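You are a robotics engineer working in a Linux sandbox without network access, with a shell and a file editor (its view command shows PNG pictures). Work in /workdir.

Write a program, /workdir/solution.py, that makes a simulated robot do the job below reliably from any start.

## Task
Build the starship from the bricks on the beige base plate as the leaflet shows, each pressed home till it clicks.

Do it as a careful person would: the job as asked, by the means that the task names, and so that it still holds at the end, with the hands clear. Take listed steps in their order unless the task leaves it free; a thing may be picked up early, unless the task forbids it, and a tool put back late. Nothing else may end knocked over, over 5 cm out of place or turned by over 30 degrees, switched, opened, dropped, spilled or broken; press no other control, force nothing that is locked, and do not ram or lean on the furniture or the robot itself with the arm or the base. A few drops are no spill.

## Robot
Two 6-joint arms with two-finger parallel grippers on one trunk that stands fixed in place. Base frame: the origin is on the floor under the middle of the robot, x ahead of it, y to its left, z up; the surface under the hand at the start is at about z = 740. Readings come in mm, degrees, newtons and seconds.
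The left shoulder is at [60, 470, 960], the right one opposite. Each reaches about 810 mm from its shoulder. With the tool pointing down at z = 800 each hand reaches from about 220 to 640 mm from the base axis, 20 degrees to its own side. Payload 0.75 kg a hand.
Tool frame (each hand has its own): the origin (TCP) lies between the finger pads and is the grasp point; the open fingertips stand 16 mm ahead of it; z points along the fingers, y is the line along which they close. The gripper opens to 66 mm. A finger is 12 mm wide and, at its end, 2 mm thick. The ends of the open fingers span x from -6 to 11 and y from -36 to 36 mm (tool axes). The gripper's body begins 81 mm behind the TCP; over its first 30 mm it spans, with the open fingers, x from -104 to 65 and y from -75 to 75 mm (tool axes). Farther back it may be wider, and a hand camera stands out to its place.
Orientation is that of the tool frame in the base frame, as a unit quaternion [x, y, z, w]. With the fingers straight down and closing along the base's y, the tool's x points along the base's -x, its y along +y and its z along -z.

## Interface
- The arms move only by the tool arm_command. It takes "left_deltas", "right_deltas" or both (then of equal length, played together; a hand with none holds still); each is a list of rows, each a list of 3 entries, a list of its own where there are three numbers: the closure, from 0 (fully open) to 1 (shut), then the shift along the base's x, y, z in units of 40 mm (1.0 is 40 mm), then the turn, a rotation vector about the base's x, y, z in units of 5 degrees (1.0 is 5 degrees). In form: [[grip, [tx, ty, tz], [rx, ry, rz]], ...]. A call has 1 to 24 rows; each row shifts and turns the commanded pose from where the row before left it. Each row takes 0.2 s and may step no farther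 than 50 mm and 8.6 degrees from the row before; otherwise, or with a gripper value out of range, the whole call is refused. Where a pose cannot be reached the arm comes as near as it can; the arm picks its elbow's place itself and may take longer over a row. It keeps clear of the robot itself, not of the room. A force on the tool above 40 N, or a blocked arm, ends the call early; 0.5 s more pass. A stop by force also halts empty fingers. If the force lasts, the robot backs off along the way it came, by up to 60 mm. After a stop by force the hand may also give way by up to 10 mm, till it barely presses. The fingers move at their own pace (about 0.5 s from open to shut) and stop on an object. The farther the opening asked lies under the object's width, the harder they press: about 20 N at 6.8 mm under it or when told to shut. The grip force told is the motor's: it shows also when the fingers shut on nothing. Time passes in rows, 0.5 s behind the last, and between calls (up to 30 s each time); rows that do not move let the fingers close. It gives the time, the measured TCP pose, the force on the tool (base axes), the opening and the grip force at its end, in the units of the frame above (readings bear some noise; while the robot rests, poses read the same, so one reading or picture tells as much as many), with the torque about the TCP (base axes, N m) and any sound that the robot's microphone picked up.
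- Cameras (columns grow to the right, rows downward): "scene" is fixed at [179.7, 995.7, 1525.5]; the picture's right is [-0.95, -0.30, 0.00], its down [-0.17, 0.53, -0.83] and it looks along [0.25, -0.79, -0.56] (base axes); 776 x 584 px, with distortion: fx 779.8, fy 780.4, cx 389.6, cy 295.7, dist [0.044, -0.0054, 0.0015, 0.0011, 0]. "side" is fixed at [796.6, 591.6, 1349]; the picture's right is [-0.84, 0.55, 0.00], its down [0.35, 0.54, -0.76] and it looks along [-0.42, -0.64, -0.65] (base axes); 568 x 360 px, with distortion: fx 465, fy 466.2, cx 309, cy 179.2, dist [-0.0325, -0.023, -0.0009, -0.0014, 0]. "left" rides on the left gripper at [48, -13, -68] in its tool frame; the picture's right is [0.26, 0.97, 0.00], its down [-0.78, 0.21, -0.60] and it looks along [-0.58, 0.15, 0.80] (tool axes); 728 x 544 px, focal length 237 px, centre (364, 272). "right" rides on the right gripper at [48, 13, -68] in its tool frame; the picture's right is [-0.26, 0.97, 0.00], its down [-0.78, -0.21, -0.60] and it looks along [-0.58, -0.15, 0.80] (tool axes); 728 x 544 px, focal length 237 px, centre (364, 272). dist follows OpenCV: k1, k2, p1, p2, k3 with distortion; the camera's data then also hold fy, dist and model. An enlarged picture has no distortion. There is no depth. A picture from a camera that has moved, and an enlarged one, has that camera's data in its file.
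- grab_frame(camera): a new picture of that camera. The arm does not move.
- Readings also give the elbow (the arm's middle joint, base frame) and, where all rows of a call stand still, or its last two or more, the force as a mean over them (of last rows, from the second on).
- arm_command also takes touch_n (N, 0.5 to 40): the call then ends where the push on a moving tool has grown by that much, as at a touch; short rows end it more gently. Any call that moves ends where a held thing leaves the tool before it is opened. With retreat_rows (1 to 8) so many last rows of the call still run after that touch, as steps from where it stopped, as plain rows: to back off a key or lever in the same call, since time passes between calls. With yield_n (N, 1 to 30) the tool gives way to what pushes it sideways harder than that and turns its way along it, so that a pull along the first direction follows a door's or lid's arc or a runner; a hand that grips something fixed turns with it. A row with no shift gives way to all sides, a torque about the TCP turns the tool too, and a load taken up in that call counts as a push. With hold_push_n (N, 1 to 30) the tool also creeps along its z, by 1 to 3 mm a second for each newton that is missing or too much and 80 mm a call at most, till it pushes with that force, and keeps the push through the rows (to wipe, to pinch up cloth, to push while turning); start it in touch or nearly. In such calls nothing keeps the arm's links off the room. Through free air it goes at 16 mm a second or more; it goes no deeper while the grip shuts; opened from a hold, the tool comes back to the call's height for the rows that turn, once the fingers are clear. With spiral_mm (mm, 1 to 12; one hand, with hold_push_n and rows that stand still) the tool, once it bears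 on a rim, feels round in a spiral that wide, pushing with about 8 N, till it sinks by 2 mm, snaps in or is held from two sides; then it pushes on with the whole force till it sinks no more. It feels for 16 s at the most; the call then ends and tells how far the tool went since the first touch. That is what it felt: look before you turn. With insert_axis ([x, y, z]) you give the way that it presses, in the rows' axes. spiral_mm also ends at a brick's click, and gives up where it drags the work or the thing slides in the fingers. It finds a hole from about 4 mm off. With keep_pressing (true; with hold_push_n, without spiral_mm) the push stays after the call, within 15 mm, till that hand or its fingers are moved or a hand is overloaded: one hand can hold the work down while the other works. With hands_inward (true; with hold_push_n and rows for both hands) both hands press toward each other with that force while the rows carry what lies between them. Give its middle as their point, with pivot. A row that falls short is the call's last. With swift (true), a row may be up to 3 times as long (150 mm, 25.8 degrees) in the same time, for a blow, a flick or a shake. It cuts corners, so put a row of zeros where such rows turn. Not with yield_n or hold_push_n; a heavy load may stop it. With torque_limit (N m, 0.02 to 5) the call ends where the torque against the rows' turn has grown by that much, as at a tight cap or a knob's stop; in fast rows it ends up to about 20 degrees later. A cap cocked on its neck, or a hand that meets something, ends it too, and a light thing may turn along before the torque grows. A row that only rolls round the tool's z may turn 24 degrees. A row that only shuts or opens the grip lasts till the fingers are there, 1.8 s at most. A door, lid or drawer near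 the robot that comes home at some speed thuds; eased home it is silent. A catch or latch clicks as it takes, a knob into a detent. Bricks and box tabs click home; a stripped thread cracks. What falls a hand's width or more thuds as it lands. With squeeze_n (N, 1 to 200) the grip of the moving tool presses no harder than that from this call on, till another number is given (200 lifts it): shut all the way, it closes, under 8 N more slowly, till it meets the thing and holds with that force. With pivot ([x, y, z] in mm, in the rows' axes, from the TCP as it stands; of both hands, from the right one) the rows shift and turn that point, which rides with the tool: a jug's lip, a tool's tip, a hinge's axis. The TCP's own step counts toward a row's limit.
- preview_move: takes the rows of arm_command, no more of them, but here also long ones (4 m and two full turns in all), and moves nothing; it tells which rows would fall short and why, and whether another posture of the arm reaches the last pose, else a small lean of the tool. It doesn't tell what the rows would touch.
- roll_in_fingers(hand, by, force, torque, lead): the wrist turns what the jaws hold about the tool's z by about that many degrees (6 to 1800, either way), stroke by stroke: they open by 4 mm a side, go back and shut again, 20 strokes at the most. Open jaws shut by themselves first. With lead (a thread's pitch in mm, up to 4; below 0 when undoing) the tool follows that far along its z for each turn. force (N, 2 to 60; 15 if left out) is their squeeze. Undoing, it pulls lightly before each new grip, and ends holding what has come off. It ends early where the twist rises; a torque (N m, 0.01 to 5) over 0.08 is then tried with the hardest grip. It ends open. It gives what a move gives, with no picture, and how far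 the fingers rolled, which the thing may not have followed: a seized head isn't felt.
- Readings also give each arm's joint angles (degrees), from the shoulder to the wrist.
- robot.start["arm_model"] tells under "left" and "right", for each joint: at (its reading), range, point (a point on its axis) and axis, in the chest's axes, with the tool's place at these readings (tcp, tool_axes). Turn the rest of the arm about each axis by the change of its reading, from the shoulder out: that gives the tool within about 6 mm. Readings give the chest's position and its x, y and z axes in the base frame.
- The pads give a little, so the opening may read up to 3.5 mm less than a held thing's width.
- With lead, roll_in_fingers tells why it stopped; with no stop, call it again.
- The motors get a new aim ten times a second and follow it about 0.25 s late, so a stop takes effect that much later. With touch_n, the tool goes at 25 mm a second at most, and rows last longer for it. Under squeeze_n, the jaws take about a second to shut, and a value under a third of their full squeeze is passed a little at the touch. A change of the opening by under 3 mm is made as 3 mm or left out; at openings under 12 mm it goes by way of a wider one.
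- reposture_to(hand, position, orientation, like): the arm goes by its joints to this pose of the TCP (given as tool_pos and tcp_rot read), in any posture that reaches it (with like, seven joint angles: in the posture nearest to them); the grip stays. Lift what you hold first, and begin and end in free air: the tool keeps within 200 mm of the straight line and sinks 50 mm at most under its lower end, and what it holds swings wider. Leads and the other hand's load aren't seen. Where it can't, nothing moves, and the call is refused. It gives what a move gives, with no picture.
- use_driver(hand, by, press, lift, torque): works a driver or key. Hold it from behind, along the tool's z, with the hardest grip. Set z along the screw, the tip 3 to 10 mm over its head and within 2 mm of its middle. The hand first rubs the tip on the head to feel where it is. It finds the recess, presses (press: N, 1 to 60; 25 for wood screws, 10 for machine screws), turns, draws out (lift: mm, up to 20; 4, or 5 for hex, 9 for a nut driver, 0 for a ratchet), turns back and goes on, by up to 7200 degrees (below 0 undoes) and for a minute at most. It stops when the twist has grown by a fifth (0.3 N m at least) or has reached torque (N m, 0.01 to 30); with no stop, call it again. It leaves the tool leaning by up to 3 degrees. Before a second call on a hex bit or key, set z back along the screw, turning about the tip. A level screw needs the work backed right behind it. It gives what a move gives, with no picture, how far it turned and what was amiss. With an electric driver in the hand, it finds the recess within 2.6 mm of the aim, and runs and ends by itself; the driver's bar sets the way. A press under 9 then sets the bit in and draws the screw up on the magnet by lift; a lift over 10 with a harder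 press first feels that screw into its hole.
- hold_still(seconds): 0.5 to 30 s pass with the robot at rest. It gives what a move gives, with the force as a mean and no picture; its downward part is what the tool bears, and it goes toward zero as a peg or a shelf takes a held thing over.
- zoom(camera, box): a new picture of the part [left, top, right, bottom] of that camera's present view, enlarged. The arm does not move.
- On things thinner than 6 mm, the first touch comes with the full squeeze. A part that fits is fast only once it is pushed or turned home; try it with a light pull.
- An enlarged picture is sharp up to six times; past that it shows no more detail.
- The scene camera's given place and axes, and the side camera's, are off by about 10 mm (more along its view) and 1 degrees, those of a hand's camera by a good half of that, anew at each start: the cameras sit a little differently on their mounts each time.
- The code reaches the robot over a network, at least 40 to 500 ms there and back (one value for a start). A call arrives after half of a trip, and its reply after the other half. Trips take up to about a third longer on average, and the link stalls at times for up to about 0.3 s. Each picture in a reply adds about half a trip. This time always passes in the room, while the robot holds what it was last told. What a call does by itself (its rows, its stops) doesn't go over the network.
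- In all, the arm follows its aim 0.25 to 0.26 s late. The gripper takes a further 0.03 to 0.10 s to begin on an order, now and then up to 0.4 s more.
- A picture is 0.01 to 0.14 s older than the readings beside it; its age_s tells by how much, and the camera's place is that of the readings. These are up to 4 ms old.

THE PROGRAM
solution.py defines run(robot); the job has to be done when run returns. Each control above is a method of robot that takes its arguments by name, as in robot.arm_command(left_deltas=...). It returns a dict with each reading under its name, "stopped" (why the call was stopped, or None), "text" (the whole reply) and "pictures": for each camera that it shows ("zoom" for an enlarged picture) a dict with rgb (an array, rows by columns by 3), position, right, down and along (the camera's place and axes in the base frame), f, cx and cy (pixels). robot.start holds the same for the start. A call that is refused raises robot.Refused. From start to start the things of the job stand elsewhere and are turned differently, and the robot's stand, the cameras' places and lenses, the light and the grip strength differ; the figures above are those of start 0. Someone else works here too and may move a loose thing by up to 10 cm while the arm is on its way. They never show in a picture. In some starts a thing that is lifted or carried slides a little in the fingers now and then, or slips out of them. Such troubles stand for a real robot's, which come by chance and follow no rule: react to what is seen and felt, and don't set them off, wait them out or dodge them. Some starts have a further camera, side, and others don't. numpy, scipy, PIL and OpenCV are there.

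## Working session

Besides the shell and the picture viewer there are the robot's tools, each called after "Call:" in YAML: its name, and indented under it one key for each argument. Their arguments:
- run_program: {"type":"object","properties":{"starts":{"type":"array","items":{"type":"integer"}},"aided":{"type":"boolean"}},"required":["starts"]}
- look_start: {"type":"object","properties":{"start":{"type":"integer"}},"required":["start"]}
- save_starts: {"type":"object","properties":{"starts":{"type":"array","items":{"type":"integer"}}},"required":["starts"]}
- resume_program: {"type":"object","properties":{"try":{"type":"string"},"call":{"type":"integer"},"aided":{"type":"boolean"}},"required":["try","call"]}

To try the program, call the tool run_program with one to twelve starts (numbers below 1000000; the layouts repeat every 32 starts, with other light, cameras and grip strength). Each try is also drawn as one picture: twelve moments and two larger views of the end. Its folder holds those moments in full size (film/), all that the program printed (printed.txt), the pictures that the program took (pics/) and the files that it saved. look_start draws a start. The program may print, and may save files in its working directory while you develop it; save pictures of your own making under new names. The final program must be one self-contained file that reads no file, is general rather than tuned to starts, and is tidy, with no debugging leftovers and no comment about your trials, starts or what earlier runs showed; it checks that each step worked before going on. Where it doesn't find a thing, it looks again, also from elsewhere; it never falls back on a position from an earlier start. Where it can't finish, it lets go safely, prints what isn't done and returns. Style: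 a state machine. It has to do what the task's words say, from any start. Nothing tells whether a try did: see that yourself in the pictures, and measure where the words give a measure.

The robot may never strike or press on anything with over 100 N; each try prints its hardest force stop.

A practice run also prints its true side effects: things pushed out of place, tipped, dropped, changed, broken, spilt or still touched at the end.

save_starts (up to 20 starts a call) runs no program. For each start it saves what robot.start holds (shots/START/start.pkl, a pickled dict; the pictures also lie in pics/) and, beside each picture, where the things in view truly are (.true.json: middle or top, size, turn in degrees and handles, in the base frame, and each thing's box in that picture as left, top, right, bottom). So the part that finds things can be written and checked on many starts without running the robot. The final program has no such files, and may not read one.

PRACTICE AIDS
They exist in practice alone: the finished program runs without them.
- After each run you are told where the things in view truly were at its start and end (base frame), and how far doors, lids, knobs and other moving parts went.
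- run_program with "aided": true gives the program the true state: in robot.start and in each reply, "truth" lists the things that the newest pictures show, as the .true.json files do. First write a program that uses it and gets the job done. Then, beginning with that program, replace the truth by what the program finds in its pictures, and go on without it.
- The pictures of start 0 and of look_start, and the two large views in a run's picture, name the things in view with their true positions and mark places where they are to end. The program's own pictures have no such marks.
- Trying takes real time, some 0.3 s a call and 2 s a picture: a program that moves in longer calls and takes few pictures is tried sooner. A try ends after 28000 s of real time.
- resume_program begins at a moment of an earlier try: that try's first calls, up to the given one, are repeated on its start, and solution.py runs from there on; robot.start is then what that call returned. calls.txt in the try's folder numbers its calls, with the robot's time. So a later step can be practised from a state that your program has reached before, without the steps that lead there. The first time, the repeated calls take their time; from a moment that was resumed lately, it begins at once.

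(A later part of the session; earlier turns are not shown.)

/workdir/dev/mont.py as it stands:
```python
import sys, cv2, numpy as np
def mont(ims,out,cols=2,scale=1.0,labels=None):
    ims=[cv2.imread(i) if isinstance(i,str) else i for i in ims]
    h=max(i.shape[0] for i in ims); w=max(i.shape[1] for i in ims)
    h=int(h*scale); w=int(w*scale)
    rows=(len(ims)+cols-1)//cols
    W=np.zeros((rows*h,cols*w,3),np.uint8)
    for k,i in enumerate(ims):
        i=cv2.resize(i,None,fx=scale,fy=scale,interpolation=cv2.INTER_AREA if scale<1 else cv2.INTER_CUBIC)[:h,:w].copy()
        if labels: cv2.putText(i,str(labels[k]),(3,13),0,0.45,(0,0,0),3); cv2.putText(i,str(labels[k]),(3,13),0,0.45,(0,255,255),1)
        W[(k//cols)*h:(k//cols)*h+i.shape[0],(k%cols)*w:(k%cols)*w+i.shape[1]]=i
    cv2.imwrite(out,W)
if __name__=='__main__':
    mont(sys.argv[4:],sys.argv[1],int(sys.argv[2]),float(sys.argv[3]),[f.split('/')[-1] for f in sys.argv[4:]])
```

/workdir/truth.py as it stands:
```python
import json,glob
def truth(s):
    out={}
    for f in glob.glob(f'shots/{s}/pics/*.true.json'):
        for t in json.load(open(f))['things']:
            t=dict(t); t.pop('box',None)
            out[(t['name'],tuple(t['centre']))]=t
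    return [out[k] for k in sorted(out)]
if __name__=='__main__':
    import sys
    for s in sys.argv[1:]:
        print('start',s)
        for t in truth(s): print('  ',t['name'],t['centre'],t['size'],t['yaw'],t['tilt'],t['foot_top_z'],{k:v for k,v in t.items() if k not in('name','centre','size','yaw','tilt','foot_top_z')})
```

```bash
cd /workdir; sed -n 280,540p src/h_build.py; cat dev/trace.py dev/guard.py dev/timing.py
```

```text
        """Looks again for what is missing: first near its last place, then everywhere, at last afresh."""
        if not self.again("search", 6):
            return self.finish
        scene, searches, place = self.scene, self.tries["search"], self.last_place
        doubtful = [brick for brick in scene.bricks if searches in (3, 5) or scene.doubts(brick)]
        scene.bricks = [brick for brick in scene.bricks if brick not in doubtful]
        self.spots = [brick.pose[:3, 3] for brick in doubtful] + [place] * (place is not None)
        self.cells = CELLS
        if searches == 1:
            self.cells = [cell for cell in CELLS if place is not None and (np.abs(cell - place)[:2] < (170, 240)).all()]
        self.use(self.nearest_arm(scene.plate[:3, 3]))
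        picture = self.find_plate()
        if picture is not None:
            self.spots += scene.strays(picture)
        return self.survey

    # ---- States: taking a brick ----

    def choose(self):
        """Picks the easiest part of the step that is due, unless another brick has to be moved first."""
        scene, self.last_place = self.scene, None
        left = [part for part in LEAFLET if part not in scene.built]
        if not left or not self.again("choose", 25):
            return self.finish
        options = [(brick, part) for part in left for brick in scene.bricks
                   if part.step == left[0].step and same_kind(brick, part)]
        strays = [brick for brick in scene.bricks if scene.on_plate(brick)]
        if strays:
            options = [option for option in options if strays == [option[0]]] or [(brick, None) for brick in strays]
        plans = [plan for plan in itertools.starmap(self.planner.picking, options) if plan.cost < np.inf]
        if not plans:
            return self.search
        self.plan = min(plans, key=lambda plan: plan.cost + 0.3 * (plan.arm is not self.arm))
        if self.plan.cramped and self.again("clear", 3):
            plans = [self.planner.picking(brick, None) for brick in scene.neighbours(self.plan.brick)]
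            self.plan = min([plan for plan in plans if plan.cost < np.inf and not plan.cramped],
                            key=lambda plan: plan.cost, default=self.plan)
        self.tries["inspect"] = 0
        return self.inspect

    def inspect(self):
        """Makes sure of the brick from just above it, and plans the grip anew."""
        plan, place = self.plan, self.plan.brick.pose[:3, 3]
        self.use(plan.arm)
        self.arm.set_opening(min(max(plan.opening, 44.0), FULL_OPENING))
        self.travel(backed_off(plan.brick.pose @ plan.askew, 32))
        brick = self.note_brick(self.arm.look(around(place, 42, 42)), place, 16, plan.brick)
        if brick is None:
            return self.search
        if not same_kind(brick, plan.brick):
            return self.choose
        self.plan = self.planner.picking(brick, plan.part, self.arm)
        if self.plan.cost == np.inf or self.plan.cramped > plan.cramped:
            return self.choose
        change = difference(brick.pose @ self.plan.askew, plan.brick.pose @ plan.askew)
        if self.plan.arm is self.arm and np.linalg.norm(change[3:]) < 20:
            return self.grasp
        return self.inspect if self.again("inspect", 3) else self.choose

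    def grasp(self):
        plan, arm, brick = self.plan, self.arm, self.plan.brick
        seen = shifted(brick.pose, self.correction)
        arm.glide(backed_off(seen @ plan.askew, 28), pause=0)
        arm.move_fingers(min(plan.opening, FULL_OPENING))
        for height in (13.0, 1.0):
            arm.glide(backed_off(seen @ plan.askew, height), stride=5)
            fit = fit_brick(arm.look(apply(seen, 1.6 * brick.shape.corners)).unmasked(), brick, seen, arm.fingers())
            if fit.share < 0.4:
                return self.missed
            seen = pose(seen[:3, :3], fit.pose[:3, 3])
        arm.settle(seen @ plan.askew, TIPS, np.array([1.5, 1.5, 0.8, 2.5, 2.5, 4]), rounds=5)
        arm.move_fingers(0.0)
        if arm.opening < 7:
            return self.missed
        self.held, self.correction = inverse(plan.held), inverse(arm.tool) @ seen
        self.scene.bricks.remove(brick)
        arm.loaded = True
        return self.weigh

    def missed(self):
        plan = self.plan
        plan.brick.failed.append(plan.brick.pose @ plan.askew)
        self.let_go(plan.opening)
        return self.note_released()

    def weigh(self):
        """Lifts the brick, sees how it sits in the fingers, and decides whether it can be pressed on like that."""
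        plan, arm, brick = self.plan, self.arm, self.plan.brick
        taken_at = arm.tool
        arm.glide(shifted(taken_at, Z * 28), stride=7)
        picture = arm.look(apply(arm.tool @ self.held, 1.6 * brick.shape.corners))
        if not self.measure_hold(picture, [self.held, self.correction]):
            arm.glide(taken_at, stride=7)
            return self.missed
        if plan.part is None:
            return self.set_down
        cost, self.cell = (column[0] for column in self.planner.placing(arm, inverse(self.held)[None], plan.part))
        if cost > SET_DOWN and cost > self.planner.setting_down(arm, brick, self.held, plan.part)[0]:
            return self.set_down
        self.clicks, self.tries["land"], self.tries["press"], self.tries["tamp"] = arm.clicks, 0, 0, 0
        return self.approach

    def set_down(self):
        """Puts the brick on a free spot, turned so that it is easier to take from there."""
        arm, brick = self.arm, self.plan.brick
        target = self.planner.setting_down(arm, brick, self.held, self.plan.part)[1]
        self.travel(shifted(target, Z * 14))
        arm.glide(shifted(target, -Z), stride=4, learn=False)
        brick.pose = arm.tool @ self.held
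        self.let_go(arm.opening + 12)
        brick.pose = self.scene.fallen(brick)
        return self.note_released()

    def dropped(self):
        """The brick has left the fingers: it is looked for below them."""
        self.last_place = np.r_[apply(self.arm.tool, self.held[:3, 3])[:2], BOARD_Z + 5]
        self.let_go(RELEASE_OPENING)
        self.tries["search"] = 0
        return self.search

    # ---- States: pressing it on ----

    def approach(self):
        self.touched_at = None
        self.corner = self.planner.low_corners(self.arm, self.held, self.plan.part, self.cell)[0]
        if self.again("land", 10):
            self.travel(self.over_cell(26, 2.0))
            if self.watch(wide=True):
                return self.land
            if self.find_plate() is not None and self.tries["land"] < 3:
                return self.approach
        return self.set_down

    def land(self):
        """Comes down leaning, so that the low corner dips between the studs a little outside its place."""
        arm, self.touched_at, self.tries["hook"] = self.arm, None, 0
        if not self.again("land", 10):
            return self.set_down
        clear = 1.1 + 1.6 * np.abs(self.scene.away_from_neighbour(self.plan.part) @ self.cell[:3, :2])
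        if self.seat.height < 14:
            arm.glide_through([shifted(arm.tool, Z * 6), self.over_cell(16, clear)], stride=6, pause=1)
        arm.glide(self.over_cell(8, clear), stride=4)
        arm.glide_through([self.over_cell(4, clear), self.over_cell(-1.2, np.minimum(clear, 1.4))], stride=2.7, learn=False)
        return self.hook if self.watch() else self.approach

    def hook(self):
        """Draws the low corner in against its stud; if it hasn't dipped, it is first moved over the gap."""
        pivot = pivot_of(self.plan.brick.shape, self.corner)
        offset = self.seat.offset(pivot)
        outward, dipped = offset[:2] * self.corner, offset[2] < DIPPED
        if dipped and np.abs(outward + 0.1).max() < 0.5:
            return self.level
        if offset[2] > 4.5 or np.abs(outward).max() > 4.5 or not self.again("hook", 5):
            return self.land
        goal = np.minimum(outward, 0) - 0.9 if dipped and outward.min() > -0.6 else 0.9
        self.arm.slide(apply(self.held, pivot), (self.scene.plate @ self.cell)[:3, :2] @ ((goal - outward) * self.corner))
        return self.hook if self.watch() else self.approach

    def level(self):
        """Rights the brick about its low corner under a light load, and twists it if the studs don't enter."""
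        arm, shape = self.arm, self.plan.brick.shape
        arm.glide_through([self.over_cell(-3.0, -0.5, lean) for lean in np.linspace(1, 0, 7)], learn=False)
        for twists_left in (2, 1, 0):
            if not self.watch():
                return self.approach
            if self.seat.misfit(ENGAGED) < 0.45 and abs(self.seat.yaw) < 1.3 and self.seat.height < 1.5:
                return self.press
            if self.seat.misfit(STUD_HEIGHT) > 1.1 or self.seat.height > 3:
                break
            if twists_left:
                arm.wiggle(apply(self.held, BOTTOM), Z * (6 - 0.7 * shape.length), -Z * self.seat.yaw)
        return self.press if self.seat.misfit(ENGAGED) < 0.45 and self.seat.height < 2 else self.land

    def press(self):
        """Rocks the brick under a growing force, till it clicks or slides in the fingers."""
        arm, held, point = self.arm, self.held, apply(self.held, BOTTOM)
        for force in (15, 22, 28, 33):
            arm.push(force, point, pause=0)
            if arm.clicks == self.clicks:
                arm.wiggle(point, 3 * (arm.tool @ self.held)[:3, 0])
            if arm.clicks > self.clicks or not self.watch():
                break
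            if self.seat.height > 1.3 and (force > 15 or self.seat.misfit(STUD_HEIGHT) > 0.6):
                arm.push(2, point)
                return self.land
            if np.linalg.norm(difference(self.held, held)[:3]) > 1.0:
                break
        arm.push(2, point)
        return self.release

    def release(self):
        """Lets go; if the plate has wandered and the brick is fast, it first slides the plate back by the brick."""
        arm, scene, shape = self.arm, self.scene, self.plan.brick.shape
        drift = difference(self.home, scene.plate) * (1, 1, 0, 0, 0, 1)
        if arm.clicks > self.clicks and (np.linalg.norm(drift[:2]) > 12 or abs(drift[5]) > 7):
            on_hand = inverse(arm.tool) @ scene.plate
            arm.glide(nudged(scene.plate, drift) @ inverse(on_hand), stride=3, learn=False)
            scene.plate = arm.tool @ on_hand
        self.plan.brick.pose = arm.tool @ self.held
        self.let_go(RELEASE_OPENING + 2 * (shape.form == "round"))
        return self.verify

    def verify(self):
        """A part is done when it has clicked and is seen in its place."""
        arm, scene, brick = self.arm, self.scene, self.plan.brick
        picture = arm.look(apply(scene.plate, PLATE_CORNERS))
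        if not self.track(picture.without([apply(brick.pose, brick.shape.extremes)], 1.0), scene.plate):
            picture = self.find_plate()
            if picture is None:
                return self.finish
        fit = fit_brick(picture, brick, scene.plate @ self.cell, [(s, scene.plate @ p, 0.0) for s, p in scene.parts()[1:]])
        self.seat = Seat(scene.plate @ self.cell, fit.pose, picture.eye)
        in_place = fit.share > 0.4 and self.seat.misfit(0.5) < 1.5 and abs(self.seat.yaw) < 6 and self.seat.tilt < 8
        if in_place and arm.clicks > self.clicks:
            scene.built.append(self.plan.part)
            self.tries.clear()
            return self.choose
        if in_place and self.again("tamp", 2):
            return self.tamp
        return self.note_released()

    def tamp(self):
        """Presses on the top of the brick with the fingertips."""
        arm, shape = self.arm, self.plan.brick.shape
        rotation = inverse(self.held)[:3, :3]
        corners = np.array([[x, 0, TIP] for x in TIP_X])
        share = np.clip(0.5 + np.diff(corners @ rotation.T, axis=0)[0, 2] / -3, 0, 1)
        point = corners[0] + share * (corners[1] - corners[0])
        top = np.r_[shape.studs.mean(0), HEIGHT / 2 + STUD_HEIGHT + ENGAGED]
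        target = self.scene.plate @ self.cell @ pose(rotation, top - rotation @ point)
        arm.move_fingers(6.4)
        arm.glide(shifted(target, Z * 6), stride=8)
        arm.settle(shifted(target, Z * 4), point, np.array([1.5, 1.2, 2.5, 3, 3, 5]), rounds=4)
        arm.glide(shifted(target, -Z * 2), stride=3, learn=False)
        for force in (24, 31, 37, 46):
            if not arm.push(force, point) or arm.clicks > self.clicks:
                break
        arm.push(0, point, pause=0)
        self.plan.brick.pose = self.scene.plate @ self.cell
        arm.glide(shifted(target, Z * 34), stride=10, learn=False)
        arm.move_fingers(44.0)
        return self.verify

    def finish(self):
        """Puts down what is held, takes the hands away and tells what is not done."""
        if self.arm.loaded:
            self.set_down()
        self.park()
        for part in LEAFLET:
            if part not in self.scene.built:
                print(f"Not done: {part}.")


def run(robot):
    Builder(robot).run()


# ---- development only: logging ----
import pickle, time, traceback
np.set_printoptions(precision=1, suppress=True, linewidth=220)
LOG = open('log.txt', 'w'); PICS = []; T0 = time.time(); CALLS = [0]; TAG = ['']; B = [None]; STATS = Counter()
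STOP_AFTER = 99
def log(*a):
    print('[%d]' % CALLS[0], *a, file=LOG); LOG.flush()
def wrap_(cls, name):
    def deco(f):
        inner = getattr(cls, name)
        def g(self, *a, **k): return f(inner, self, *a, **k)
        g.__name__ = name; setattr(cls, name, g)
    return deco
def bname(b): return '%s %s' % (b.colour, b.shape.name)
def tilt_of(T): return np.degrees(np.arctan2(-T[2, 0], -T[2, 2]))
def scene_state():
    b = B[0]; s = b.scene
    return dict(plate=s.plate, built=[LEAFLET.index(p) for p in s.built], bricks=[(k.colour, k.shape.name, k.pose) for k in s.bricks], held=b.held, cell=b.cell, loaded=b.arm.loaded,
                brick=b.plan and (b.plan.brick.colour, b.plan.brick.shape.name, b.plan.brick.pose))
@wrap_(Arm, 'zoom')
def _(inner, self, box):
    p = inner(self, box)
    PICS.append(dict(n=CALLS[0], side=self.side, focal=p.focal, centre=p.centre, camera=p.camera, tool=self.tool, opening=self.opening,
                     joints=self.joints.copy(), offsets=self.offsets.copy(), mount=self.mount.copy(), tag=TAG[0], before=scene_state()))
    return p
@wrap_(Arm, 'note')
def _(inner, self, reply):
    if reply is not self.robot.start: CALLS[0] += 1
    inner(self, reply)
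    if reply.get('heard'): log('     HEARD', reply['heard'])
    if reply.get('stopped'): log('     STOPPED', reply['stopped'][:110]); STATS['stop'] += 1
    extra = {k: v for k, v in reply.items() if not k.startswith(('left', 'right', 'chest', 'text', 'time', 'truth', 'pictures', 'arm_model', 'heard', 'stop')) and v}
    if extra: log('     reply', str(extra)[:300])
    for line in reply.get('text', '').split('\n'):
        key = ''.join(c for c in line[:40] if c.isalpha())
        if key not in SEEN or 'short' in line or 'reach' in line: SEEN.add(key); log('     text', line[:200])
SEEN = set()
@wrap_(Arm, 'travel')
def _(inner, self, target, *a):
    r = inner(self, target, *a); m = self.miss(target, TIPS)
    if np.linalg.norm(m[:3]) > 6 or np.linalg.norm(m[3:]) > 3: log('     travel miss', m, 'joints', self.joints.round())
    return r
@wrap_(Arm, 'settle')
def _(inner, self, target, point, *a, **k):
    n = CALLS[0]; r = inner(self, target, point, *a, **k); log('   settle', r, CALLS[0] - n, self.miss(target, point)); return r
@wrap_(Arm, 'push')
def _(inner, self, force, *a, **k):
    r = inner(self, force, *a, **k); log('   push', force, 'F', self.reading('force')); return r
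@wrap_(Arm, 'slide')
def _(inner, self, point, shift):
    j, P = self.joints, apply(self.tool, point); r = inner(self, point, shift); b = B[0]; C = (b.scene.plate @ b.cell)[:3, :3] * np.r_[b.corner, 1]
    log('      slide meant', (shift @ C)[:2], 'got', (apply(self.tool, point) - P) @ C, 'joints', np.int32(100 * (self.joints - j))); return r
MOVES = []
@wrap_(Arm, 'follow')
def _(inner, self, path, **kw):
    start, st = self.joints.copy(), self.slack.state.copy(); r = inner(self, path, **kw)
    MOVES.append(dict(n=CALLS[0], side=self.side, start=start, path=np.array(path), aim=self.aim.copy(), end=self.joints.copy(), kw=kw, ok=r, slack=st, tag=TAG[0], F=self.reading('force'), loaded=self.loaded)); return r
@wrap_(Planner, 'low_corners')
def _(inner, self, arm, held, part, cell):
    r = inner(self, arm, held, part, cell); T = self.scene.plate @ cell @ inverse(held)
    log('   corners', [tuple(map(int, c)) for c in r], 'tilt %d heading %d bearing %d' % (tilt_of(T), heading_of(-T[:3, 0]), arm.chain.bearing(T[:3, 3])), 'J', arm.joints_for(T).round(), 'away', (self.scene.away_from_neighbour(part) @ cell[:3, :2]).round()); return r
@wrap_(Arm, 'calibrate_camera')
def _(inner, self):
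    r = inner(self); log('   camera', r, difference(self.mount, self.told_mount)); return r
@wrap_(Scene, 'identify')
def _(inner, self, picture, spot, reach, known=None):
    t = time.process_time(); r = inner(self, picture, spot, reach, known)
    PICS[-1].update(spot=spot, reach=reach, found=r and (r.colour, r.shape.name, r.pose))
    log('   id', spot.round(), 'none' if r is None else '%s %.2f %s down %s' % (bname(r), r.share, r.pose[:3, 3] - spot, -r.pose[2, :3]), '%.1fs' % (time.process_time() - t))
    return r
@wrap_(Builder, 'track')
def _(inner, self, picture, guess):
    old = self.scene.plate; r = inner(self, picture, guess); f = rate_pose(picture, self.scene.parts(), self.scene.plate)
    d = difference(self.scene.plate @ self.cell, old @ self.cell); d[:3] = d[:3] @ ((old @ self.cell)[:3, :3] * np.r_[self.corner, 1])
    PICS[-1].update(plate=self.scene.plate); TRACK[0] = 'pl %.2f %.2f %s' % (f.share, f.outline, d[[0, 1, 2, 5]]) + (' LOST' * (not r))
    return r
TRACK = ['']
@wrap_(Builder, 'measure_hold')
def _(inner, self, picture, guesses):
    r = inner(self, picture, guesses); PICS[-1].update(fit=self.arm.tool @ self.held); d = difference(self.held, guesses[0])
    if len(guesses) > 1 or not r or np.linalg.norm(d[:3]) > 0.7: log('   hold', r, '%.2f' % self.plan.brick.share, d, 'w', self.arm.opening, self.arm.reading('grip_force'))
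    return r
@wrap_(Seat, '__init__')
def _(inner, s, place, where, eye):
    inner(s, place, where, eye); b = B[0]; PICS[-1].update(fit=where); o = s.offset(pivot_of(b.plan.brick.shape, b.corner)) * np.r_[b.corner, 1]
    log('   %-8s out [%.2f %.2f] h %.2f' % (TAG[0], *o), 'rot', turn_of(s.pose[:3, :3]), 'mid h %.2f mis %.2f' % (s.height, s.misfit(1.0)) if s.tilt < 6 else '', 'b %.2f' % b.plan.brick.share, TRACK[0], 'Fz', b.arm.reading('force')[2])
@wrap_(Builder, 'find_plate')
def _(inner, self):
    old = self.scene.plate; r = inner(self); log('   find_plate', r is not None, difference(self.scene.plate, old)); return r
@wrap_(Planner, 'setting_down')
def _(inner, self, arm, *a):
    r = inner(self, arm, *a); log('   setting_down %.1f' % r[0], r[1][:3, 3].round(), 'tilt %d heading %d' % (tilt_of(r[1]), heading_of(-r[1][:3, 0]))); return r
def traced(name):
    @wrap_(Builder, name)
    def _(inner, self):
        B[0] = self; TAG[0] = name; STATS[name] += 1; p = self.plan; info = ''
        if name in ('inspect', 'grasp'):
            T = p.brick.pose @ p.askew
            info = '%s for %s at %s: %s cost %.1f%s tilt %d heading %d twist %d opening %d' % (bname(p.brick), p.part and p.part.step, p.brick.pose[:3, 3].round(), p.arm.side, p.cost, '!' * int(p.cramped), tilt_of(T), heading_of(-T[:3, 0]), np.linalg.norm(difference(p.held, p.askew)[3:]), p.opening)
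            if name == 'grasp': info += ' corr %s' % self.correction
        if name == 'approach': info = 'cost %.1f' % self.planner.placing(self.arm, inverse(self.held)[None], p.part)[0][0]
        if name == 'choose':
            info = 'built %d, loose %d' % (len(self.scene.built), len(self.scene.bricks))
            if self.home is not None: info += ' drift %s' % difference(self.scene.plate, self.home)[[0, 1, 5]]
            if len(self.scene.built) >= STOP_AFTER: return self.finish
        if name == 'survey': info = '%s %s' % (self.arms[0].offsets, self.arms[1].offsets)
        if name not in ('hook', 'level', 'press', 'verify', 'weigh'): log(name.upper(), 't=%d' % self.arm.reply['time'], info)
        r = inner(self)
        if name == 'lay_out':
            log('   home', difference(self.home, self.scene.plate), 'cost %.1f' % self.planner.plate_cost(self.home), 'missing', [bname(p) for p in LEAFLET if sum(same_kind(p, b) for b in self.scene.bricks) < sum(same_kind(p, q) for q in LEAFLET)])
            s = self.scene; pickle.dump((s.board, s.rim, s.clutter, s.ground, s.board_corners), open('scene.pkl', 'wb'))
        return r
for name_ in 'calibrate_cameras calibrate_arms survey identify lay_out search choose inspect grasp missed weigh set_down dropped approach land hook level press release verify tamp finish'.split(): traced(name_)
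def run(robot):
    b = Builder(robot); B[0] = b
    try: b.run()
    except Exception: log(traceback.format_exc()); print('CRASH', traceback.format_exc()[-300:])
    finally:
        pickle.dump(PICS, open('pics.pkl', 'wb')); pickle.dump(MOVES, open('moves.pkl', 'wb'))
        line = 'built %d t=%d real=%d ' % (len(b.scene.built), b.arm.reply['time'], time.time() - T0) + ' '.join('%s=%d' % (k, STATS[k]) for k in 'grasp missed set_down dropped search land hook level press tamp stop'.split())
        log(line); print(line)

# ---- development only: abort guards ----
TIME_LIMIT = 430
@wrap_(Builder, 'find_plate')
def _(inner, self):
    r = inner(self)
    if r is None: raise RuntimeError('plate lost')
    return r
@wrap_(Builder, 'set_down')
def _(inner, self):
    if self.tries['land'] > 9: STATS['gave up'] += 1
    if STATS['gave up'] > 1: raise RuntimeError('gave up twice')
    return inner(self)

# ---- development only: real time by kind of call ----
REAL = Counter()
class Timed:
    def __init__(self, robot): self.__dict__['r'] = robot
    def __getattr__(self, name):
        f = getattr(self.r, name)
        if name not in ('zoom', 'arm_command', 'reposture_to', 'hold_still'): return f
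        def g(**k):
            t = time.time(); r = f(**k); REAL[name] += time.time() - t; REAL[name + '#'] += 1; return r
        return g
_run = run
def run(robot):
    log('started', time.strftime('%H:%M:%S')); _run(Timed(robot)); log({k: round(v) for k, v in REAL.items()}, 'cpu', round(time.process_time()), time.strftime('%H:%M:%S'))
```

```bash
cd /workdir; cat dev/env.py dev/truth.py dev/see.py dev/quick.py; ls runs | tr '\n' ' '; du -sh runs; df -h /workdir | tail -1
```

```text
import glob, pickle, json, time, sys, os
for _f in sorted(glob.glob('/workdir/src/*.py')): exec(compile(open(_f).read(),_f,'exec'))
from data import load
from mont import mont
from truth import truth
np.set_printoptions(precision=2,suppress=True,linewidth=170)
def campose(c):
    return pose(Rotation.from_matrix(np.array([c['right'],c['down'],c['along']]).T).as_matrix(),c['position'])
def pic_of(e):
    c=e['cam']; return Picture(cv2.imread(e['file'])[...,::-1].copy(),c['f'],(c['cx']-0.5,c['cy']-0.5),campose(c))
def reading(e):
    h=e['side']; return pose(Rotation.from_quat(e['last'][h+'_tcp_rot']).as_matrix(),e['last'][h+'_tool_pos'])
def draw(pic,parts,where,im=None,col=(255,0,255),blockers=(),gain=1):
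    if im is None: im=np.clip(np.float32(pic.rgb[...,::-1])*gain,0,255).astype(np.uint8).copy()
    P=visible_edges(pic,parts,where,blockers)[0]
    for u in pic.project(apply(where,P)):
        x,y=np.round(u).astype(int)
        if 0<=x<im.shape[1] and 0<=y<im.shape[0]: im[y,x]=col; im[y,min(x+1,im.shape[1]-1)]=col
    return im
def run_pics(folder):
    metas=pickle.load(open(folder+'/pics.pkl','rb')); files=sorted(glob.glob(folder+'/pics/*_zoom.png'),key=lambda f:int(os.path.basename(f).split('_')[0]))
    for m,f in zip(metas,files): m['file']=f
    return metas
def picture_of(m):
    p=Picture(brightened(cv2.imread(m['file'])[...,::-1]),m['focal'],m['centre'],m['camera'])
    return p.without([apply(m["tool"],finger_corners(m["opening"],k,65.0)) for k in (-1,1)],0.5)
    for side in (-1,1):
        c=p.project(apply(m['tool'],finger_corners(m['opening'],side,45.0))); o=cv2.convexHull(np.int32(c.clip(-9999,9999)))
        cv2.fillConvexPoly(p.free,o,0); cv2.polylines(p.free,[o],True,0,int(p.focal/60)+1)
    return p
def fingers_of(m): return [(Solid(finger_corners(m['opening'],s,45.0),spacing=99),m['tool'],0.5) for s in (-1,1)]
def shape_named(n):
    return next(s for s in SHAPES.values() if s.form+str(s.length)==n)
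import json,glob
def truth(s):
    out={}
    for f in glob.glob(f'/workdir/shots/{s}/pics/*.true.json'):
        for t in json.load(open(f))['things']:
            t=dict(t); t.pop('box',None)
            out[(t['name'],tuple(t['centre']))]=t
    return [out[k] for k in sorted(out)]
if __name__=='__main__':
    import sys
    for s in sys.argv[1:]:
        print('start',s)
        for t in truth(s): print('  ',t['name'],t['centre'],t['size'],t['yaw'],t['tilt'],t['foot_top_z'],{k:v for k,v in t.items() if k not in('name','centre','size','yaw','tilt','foot_top_z')})
"""see.py RUN_START n1 n2 ... : pictures of a run with the fits drawn in"""
from env import *
def parts_of(m): return [(PLATE,np.eye(4))]+[(LEAFLET[k].shape,LEAFLET[k].cell) for k in m['before']['built']]
def overlay(m,plain=False):
    p=picture_of(m); im=np.clip(p.rgb[...,::-1],0,255).astype(np.uint8).copy()
    if plain: return im
    if 'plate' in m: draw(p,parts_of(m),m['plate'],im,(255,255,0))
    if 'fit' in m: draw(p.unmasked(),[(SHAPES[m['before']['brick'][1]],np.eye(4))],m['fit'],im)
    if m.get('found'): draw(p,[(SHAPES[m['found'][1]],np.eye(4))],m['found'][2],im)
    if 'spot' in m: cv2.circle(im,tuple(np.int32(p.project(m['spot']))),4,(0,255,255),1)
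    return im
def metas(name): return {m['n']:m for m in run_pics('/workdir/runs/'+name)}
if __name__=='__main__':
    ims=[];L=[]; plain='-p' in sys.argv; cols=3; scale=0.66
    for a in sys.argv[1:]:
        if a.startswith('-c'): cols=int(a[2:]); scale=min(1,2/cols)
        elif a=='-p': pass
        elif '_' in a: M=metas(a); run=a
        else: m=M[int(a)]; ims.append(overlay(m,plain)); L.append('%s %s %s'%(run.split('start')[1],a,m['tag']))
    mont(ims,'/tmp/v.png',cols,scale,L)

# ---- development only: bricks from the truth instead of the survey ----
def truth_bricks(self):
    out = []
    for t in self.robot.start['truth']:
        n = t['name']
        if 'base' in n or t.get('tilt', 0) != 0: continue
        colour = next(c for c in ('dark grey', 'grey', 'white', 'red', 'black', 'blue') if c in n)
        shape = 'round' if 'round' in n else next(s for s, w in (('2x2', 'by-two'), ('2x3', 'by-three'), ('2x4', 'by-four'), ('2x6', 'by-six')) if w in n) + ' slope' * ('slope' in n)
        out.append(Brick(colour, SHAPES[shape], pose(turn(Z * t['yaw']), t['centre'])))
    return out
003_start6 004_start6 005_start12 005_start6 005_start7 006_start0 006_start1 006_start11 006_start13 006_start15 006_start17 006_start18 006_start2 006_start21 006_start26 006_start31 006_start9 007_start13 007_start6 007_start7 008_start0 008_start13 008_start6 009_start0 009_start10 009_start7 010_start0 011_start0 011_start13 011_start6 012_start0 012_start6 012_start7 013_start6 014_start13 014_start6 015_start0 015_start13 015_start6 016_start0 016_start6 016_start7 017_start0 017_start6 018_start0 018_start6 019_start6 020_start0 020_start6 021_start1 021_start11 021_start12 021_start13 021_start17 021_start18 021_start2 021_start21 021_start26 021_start9 022_start0 022_start13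 022_start9 023_start13 023_start6 024_start13 024_start6 024_start7 025_start13 025_start6 025_start7 026_start13 026_start6 026_start7 027_start13 027_start24 027_start6 027_start7 2.5G	runs
/dev/vda        252G  4.2G   77G   6% /
```

```bash
cd /workdir; grep -v "text\|started" runs/027_start24/log.txt | cut -c1-190 | head -150
```

```text
[0] CALIBRATE_CAMERAS t=0 
[5]    camera True [ 0.6 -1.5 -7.7  0.3  0.1 -0.2]
[8]    camera True [-1.2  1.1 -8.4  0.4 -0.   0. ]
[8] CALIBRATE_ARMS t=7 
[35] SURVEY t=66 [-0.3  0.2 -0.4  1.5 -1.9  0.3] [-0.9  0.2 -0.5  1.8 -0.2 -4.6]
[60] IDENTIFY t=108 
[62]    id [ 381. -267.  752.] white 2x4 0.86 [1.5 2.6 2.9] down [-0.  0. -1.] 1.0s
[63]    id [ 304. -140.  752.] black round 0.87 [ 3.   1.7 -9.8] down [-0. -0. -1.] 2.4s
[64]    id [296. -89. 752.] red 2x2 slope 0.84 [ 4.   2.2 -8.5] down [ 0. -0. -1.] 1.1s
[65]    id [ 405. -169.  752.] white 2x4 0.90 [ -0.3 -11.8   2.6] down [ 0.  0. -1.] 1.1s
[67]    id [ 300. -315.  752.] white 2x4 0.85 [ 3.4  1.4 -9.2] down [-0.  0. -1.] 1.2s
[68]    id [ 439. -303.  752.] white 2x3 0.87 [ 3.1 -0.3  3. ] down [-0.  0. -1.] 1.2s
[70]    id [ 391. -455.  752.] grey 2x6 0.87 [-14.2  -1.2  -5. ] down [ 0.  0. -1.] 1.2s
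[72]    id [ 565. -299.  752.] red 2x2 slope 0.73 [-2.8 -2.1  3. ] down [-0. -0. -1.] 1.2s
[73]    id [ 603. -287.  752.] white 2x3 slope 0.78 [-5.2  7.7  3.4] down [-0.  0. -1.] 1.1s
[74]    id [ 610. -231.  752.] dark grey 2x4 0.87 [ 0.8 11.4  2.1] down [-0.  0. -1.] 1.2s
[77]    id [367. 109. 752.] white 2x4 0.91 [-0.   1.3  0.8] down [ 0.  0. -1.] 1.2s
[78]    id [424. 140. 752.] black 2x2 0.87 [-1.   0.8 -0.3] down [ 0. -0. -1.] 1.1s
[79]    id [491.  54. 752.] grey 2x6 0.88 [-0.8 13.9  1.5] down [-0.  0. -1.] 1.1s
[80]    id [341.  30. 752.] none 7.1s
[81]    id [456.  97. 752.] red 2x2 slope 0.86 [-1.5  0.6  4.5] down [-0. -0. -1.] 1.3s
[82]    id [489. 135. 752.] black round 0.78 [-1.6  1.  -0.1] down [-0. -0. -1.] 1.1s
[83]    id [545. 116. 752.] white 2x2 slope 0.80 [-4.5  2.2  1.4] down [ 0.  0. -1.] 1.2s
[84]    id [433.  31. 752.] white 2x3 slope 0.76 [-12.8   2.2   1.3] down [-0. -0. -1.] 1.4s
[86]    id [451. 285. 752.] blue 2x2 slope 0.83 [-0.2 -1.7 -6.6] down [ 0. -0. -1.] 1.1s
[87]    id [519. 225. 752.] grey 2x6 0.56 [-18.1  -1.2 -11.8] down [ 0.8 -0.4  0.3] 7.2s
[87] LAY_OUT t=160 
[87]    home [-17. -17.   0.   0.   0.   0.] cost 2.1 missing ['dark grey 2x4', 'dark grey 2x4', 'red 2x2 slope', 'red 2x2 slope', 'red 2x4', 'red 2x2 slope', 'red 2x2 slope']
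[87] CHOOSE t=160 built 0, loose 19 drift [17. 17.  0.]
[87] INSPECT t=160 dark grey 2x4 for 2 at [ 611. -220.  754.]: right cost 5.8 tilt 14 heading 65 twist 0 opening 24
[90]    id [ 611. -220.  754.] dark grey 2x4 0.80 [ 0.3 -0.6  1. ] down [ 0.  0. -1.] 1.1s
[90] GRASP t=175 dark grey 2x4 for 2 at [ 612. -220.  754.]: right cost 5.9 tilt 15 heading 65 twist 0 opening 24 corr [-0.4 -0.5  1. ]
[101]    settle False 5 [ 1.4  1.   2.5 -1.5 -0.4 -1.3]
[104]    hold True 0.84 [-2.2  0.  -1.6  1.2  1.3  0.8] w 15.0 32.6
[104]    setting_down 12.0 [405. -21. 769.] tilt 14 heading 45
[104] SET_DOWN t=190 
[104]    setting_down 12.0 [405. -21. 769.] tilt 14 heading 45
[109]    id [406. -21. 754.] dark grey 2x4 0.76 [-0.9 -0.4  0. ] down [ 0.  0. -1.] 1.1s
[109] CHOOSE t=201 built 0, loose 19 drift [17. 17.  0.]
[109] INSPECT t=201 dark grey 2x4 for 2 at [405. -21. 754.]: right cost 2.8 tilt 9 heading 43 twist 0 opening 24
[111]    id [405. -21. 754.] dark grey 2x4 0.73 [-0.3 -0.1  0.6] down [ 0.  0. -1.] 1.1s
[111] GRASP t=205 dark grey 2x4 for 2 at [405. -21. 754.]: right cost 2.8 tilt 9 heading 43 twist 0 opening 24 corr [-0.3 -0.2  0.6]
[122]    settle False 5 [-0.6 -1.  -1.5 -0.5  0.2  0.2]
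[125]    hold True 0.85 [ 0.9  0.1  1.6  0.5  1.  -0.3] w 14.6 32.7
[125] APPROACH t=221 cost 5.3
[125]    corners [(-1, 1), (-1, -1), (1, 1)] tilt 11 heading 45 bearing 40 J [41. 53. 60.  0. 56. -3.] away [0. 0.]
[127]    approach out [1.02 0.49] h 26.36 rot [-8.4 -7.  -0.2]  b 0.73 pl 0.80 0.95 [ 0.7 -0.3 -0.2 -0.2] Fz 1.8
[127] LAND t=224 
[130]    land     out [1.46 0.05] h 0.93 rot [-8.6 -7.  -0.1]  b 0.71 pl 0.77 0.92 [-0.5 -0.6 -0.4  0. ] Fz 6.9
[131]       slide meant [-2.4 -1. ] got [-3.6 -0.7  0.3] joints [ -12    4    3    4 -111  -21]
[132]    hook     out [-0.07 0.04] h 0.99 rot [-8.6 -7.9 -0.1]  b 0.72 pl 0.76 0.92 [-2.  -0.6  0.2  0.3] Fz 2.1
[134]    level    out [0.00 0.07] h 0.92 rot [-0.1 -0.9  0.2] mid h 1.13 mis 0.15 b 0.70 pl 0.78 0.95 [-3.2  0.  -0.   0.1] Fz 4.6
[135]    push 15 F [5.7, 4.7, 13.0]
[137]    press    out [0.08 0.07] h 0.35 rot [ 0.1 -0.7  0.3] mid h 0.50 mis 0.46 b 0.73 pl 0.79 0.96 [ 1.6 -0.2 -0.1 -0. ] Fz 11.3
[138]    push 22 F [7.1, 4.9, 19.9]
[140]    hold True 0.75 [-0.1  0.  -0.8 -0.6  0.2  0.3] w 14.6 33.3
[140]    press    out [0.03 0.06] h 0.22 rot [ 0.6 -0.3  0.1] mid h 0.25 mis 0.58 b 0.75 pl 0.79 0.96 [ 1.1 -0.   0.   0.2] Fz 18.3
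[141]      HEARD click
[141]    push 28 F [8.5, 7.5, 24.4]
[142]    push 2 F [1.8, 1.3, 0.4]
[142] RELEASE t=244 
[146]    verify   out [0.06 0.16] h 0.23 rot [1.3 0.2 0.2] mid h 0.06 mis 0.58 b 0.75 pl 0.80 0.96 [ 0.6  0.4 -0.1 -0.1] Fz -3.5
[146] CHOOSE t=249 built 1, loose 18 drift [-1.1  0.1  0.3]
[146] SEARCH t=249 
[148]    find_plate True [-0.2  0.4  0.3 -0.2  0.1  0.2]
[148] SURVEY t=252 [-0.3  0.2 -0.4  1.5 -1.9  0.3] [-0.9  0.2 -0.5  1.8 -0.2 -4.6]
[148] IDENTIFY t=252 
[150]    id [ 405. -180.  754.] white 2x4 0.83 [-0.7 -1.4  0.7] down [ 0.  0. -1.] 1.2s
[152]    id [ 383. -265.  754.] white 2x4 0.85 [-0.3 -0.5  1.3] down [ 0.  0. -1.] 1.1s
[154]    id [ 303. -314.  745.] dark grey 2x4 0.83 [-0.2 -1.3  1.2] down [ 0.  0. -1.] 1.1s
[156]    id [ 377. -456.  745.] grey 2x6 0.74 [-0.8 -0.7  1.3] down [ 0. -0. -1.] 1.2s
[160]    id [490.  68. 754.] grey 2x6 0.88 [ 0.4 -0.2  0.7] down [-0.  0. -1.] 1.2s
[162]    id [367. 110. 754.] red 2x4 0.90 [-0.2  0.   0.9] down [-0. -0. -1.] 1.1s
[164]    id [501. 223. 740.] none 6.7s
[164] CHOOSE t=287 built 1, loose 17 drift [-1.2  0.5  0.5]
[164] INSPECT t=287 dark grey 2x4 for 2 at [ 303. -315.  745.]: right cost 10.9 tilt -4 heading 39 twist 0 opening 24
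[165]      travel miss [-3.6  0.8 -4.8  0.4  1.3  0.2] joints [ 17. -19. 124.  -2.  75.  16.]
[168]    id [ 303. -315.  745.] dark grey 2x4 0.83 [-0.   0.4 -0.1] down [-0. -0. -1.] 1.2s
[168] GRASP t=302 dark grey 2x4 for 2 at [ 303. -314.  745.]: right cost 10.9 tilt -5 heading 40 twist 0 opening 24 corr [ 0.   0.  -0.1]
[175]    settle True 1 [0.1 0.3 0.7 0.4 0.  0. ]
[178]    hold True 0.73 [-0.5 -0.  -0.9  0.2 -0.6  0.2] w 14.6 33.0
[178]    setting_down 13.4 [396. -55. 770.] tilt 0 heading 29
[178] SET_DOWN t=313 
[178]    setting_down 13.4 [396. -55. 770.] tilt 0 heading 29
[183]    id [394. -57. 754.] dark grey 2x4 0.70 [-1.4 -0.1 -1.4] down [ 0.  0. -1.] 2.5s
[183] CHOOSE t=323 built 1, loose 17 drift [-1.2  0.5  0.5]
[183] INSPECT t=323 dark grey 2x4 for 2 at [392. -57. 754.]: right cost 4.5 tilt 14 heading 30 twist 0 opening 24
[185]    id [392. -57. 754.] dark grey 2x4 0.74 [-1.  -1.   1.6] down [ 0.  0. -1.] 1.1s
[185] GRASP t=329 dark grey 2x4 for 2 at [392. -58. 754.]: right cost 4.5 tilt 15 heading 29 twist 0 opening 24 corr [-1.  -0.3  1.6]
[196]    settle False 5 [ 0.   0.4 -1.2 -0.7 -1.3 -0.6]
[199]    hold True 0.84 [ 0.   0.   1.4  1.3 -1.5 -0.3] w 14.6 32.9
[199] APPROACH t=344 cost 5.9
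[199]    corners [(1, 1), (1, -1)] tilt 13 heading 46 bearing 40 J [41. 53. 61.  1. 53. -4.] away [1. 0.]
[201]    approach out [1.23 1.70] h 25.49 rot [-9.   8.2 -0.1]  b 0.76 pl 0.76 0.94 [-0.4 -0.3 -0.6 -0.1] Fz 1.1
[201] LAND t=348 
[204]    land     out [2.07 1.99] h 1.74 rot [-8.1  7.3  0.4]  b 0.74 pl 0.75 0.90 [ 0.6 -0.3 -0.1  0. ] Fz 5.7
[205]       slide meant [-1.2 -1.1] got [-1.4 -1.1 -0.5] joints [-13   1   0   9  30 -24]
[206]    hook     out [0.23 0.89] h 1.09 rot [-7.7  7.3  0.3]  b 0.68 pl 0.75 0.92 [ 0.7 -0.1  0.1 -0.1] Fz 1.1
[207]       slide meant [-1.1 -1.8] got [-1.1 -0.9 -0.5] joints [-14  -3  14  16   7  -7]
[208]    hook     out [0.21 0.18] h 0.62 rot [-7.4  7.3  0.1]  b 0.67 pl 0.76 0.93 [-1.  -0.2 -0.1  0.2] Fz 3.8
[210]    level    out [0.16 0.30] h 1.29 rot [-0.2 -0.9  0.4] mid h 1.10 mis 0.34 b 0.66 pl 0.75 0.92 [ 1.1 -0.6  0.5 -0.1] Fz -1.7
[211]    push 15 F [2.2, 2.5, 13.2]
[213]    press    out [0.19 0.28] h 0.58 rot [-0.1 -0.5  0.4] mid h 0.47 mis 0.33 b 0.64 pl 0.74 0.92 [-1.6 -0.2  0.2  0.3] Fz 11.1
[214]    push 22 F [5.7, 4.6, 19.0]
[215]      HEARD click
[216]    push 2 F [5.0, 4.5, 0.0]
[216] RELEASE t=369 
[219]    verify   out [0.25 0.35] h -0.21 rot [2.  0.1 0.3] mid h -0.36 mis 0.62 b 0.64 pl 0.76 0.91 [-0.8  0.6 -0.2  0.2] Fz -3.0
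[219] CHOOSE t=372 built 2, loose 16 drift [-1.2 -1.2  1. ]
[219] INSPECT t=372 white 2x3 slope for 3 at [ 599. -279.  754.]: right cost 9.3 tilt 20 heading 99 twist 0 opening 24
[221]    id [ 599. -279.  754.] white 2x3 slope 0.78 [-0.1 -1.6  4.1] down [-0.  0. -1.] 1.3s
[221] GRASP t=377 white 2x3 slope for 3 at [ 599. -277.  754.]: right cost 9.3 tilt 20 heading 98 twist 0 opening 24 corr [-0.  -3.   4.1]
[228]    settle True 1 [-0.  -0.5 -0.2  1.2  0.7 -0.5]
[231]    hold True 0.67 [ 1.4  0.6 -2.   0.4 -3.6  0.4] w 14.6 32.7
[231]    setting_down 16.1 [407. -20. 771.] tilt 10 heading 45
[231] SET_DOWN t=389 
[231]    setting_down 16.1 [407. -20. 771.] tilt 10 heading 45
[236]    id [405. -20. 754.] white 2x3 slope 0.75 [1.1 1.3 1.2] down [-0.  0. -1.] 1.3s
[236] CHOOSE t=400 built 2, loose 16 drift [-1.2 -1.2  1. ]
[236] INSPECT t=400 white 2x3 slope for 3 at [407. -18. 754.]: right cost 6.9 tilt 20 heading 44 twist 0 opening 24
[238]    id [407. -18. 754.] white 2x3 slope 0.76 [-0.4 -0.7  1.8] down [-0.  0. -1.] 1.1s
[238] GRASP t=405 white 2x3 slope for 3 at [408. -18. 754.]: right cost 6.9 tilt 19 heading 44 twist 0 opening 24 corr [-1.1 -0.7  1.8]
[249]    settle True 5 [ 0.3  0.5 -0.2 -0.4 -0.3 -0.4]
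[252]    hold True 0.73 [-0.6  0.5  0.4  1.3 -2.6 -0. ] w 14.6 32.7
[252] APPROACH t=420 cost 6.7
[252]    corners [(1, 1)] tilt 17 heading 47 bearing 40 J [40. 56. 57.  2. 51. -6.] away [1. 0.]
[254]    hold True 0.66 [ 0.5 -0.1 -1.2 -0.3  0.9 -0.1] w 14.6 33.1
[254]    approach out [-1.43 0.60] h 25.33 rot [-8.5  8.1 -0. ]  b 0.66 pl 0.71 0.89 [ 0.3  0.2 -0.7  0.1] Fz 0.7
[254] LAND t=424 
[257]    hold True 0.50 [-1.1 -0.   1.2  0.3 -3.8  0.1] w 14.6 33.1
[257]    land     out [1.05 1.73] h 3.41 rot [-9.2  2.5  0.6]  b 0.50 pl 0.77 0.87 [ 4.7 -0.7  0.2 -0.5] Fz 9.2
[258]       slide meant [-0.2 -0.8] got [ 0.1 -0.2  0. ] joints [ -4  -4   9   8 -12  -3]
[259]    hold True 0.53 [-0.5 -0.2  0.9 -0.4 -0.5  0.2] w 14.6 33.1
[259]    hook     out [1.72 1.40] h 2.76 rot [-8.6  2.   0.5]  b 0.53 pl 0.77 0.87 [ 0.1 -0.2  0.1  0. ] Fz 7.0
[259] FINISH t=430 
[259] SET_DOWN t=430 
[259]    setting_down 20.0 [416. -22. 773.] tilt 10 heading 45
[264]    id [418. -18. 754.] white 2x3 slope 0.76 [-0.5  0.6  1.6] down [-0.  0. -1.] 1.2s
[266] built 2 t=446 real=610 grasp=6 missed=0 set_down=4 dropped=0 search=1 land=3 hook=6 level=2 press=2 tamp=0 stop=0
[266] {'reposture_to': 14, 'reposture_to#': 11, 'arm_command': 411, 'arm_command#': 156, 'zoom': 83, 'zoom#': 99} cpu 90 16:31:35
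```

```bash
cd /workdir/dev; python3 see.py -c4 027_start24 62 65 67 77 154 162 80 87 -p && cp /tmp/v.png /tmp/v1.png; python3 see.py -c2 027_start24 252 254 257 259
```

```text
(no output)
```

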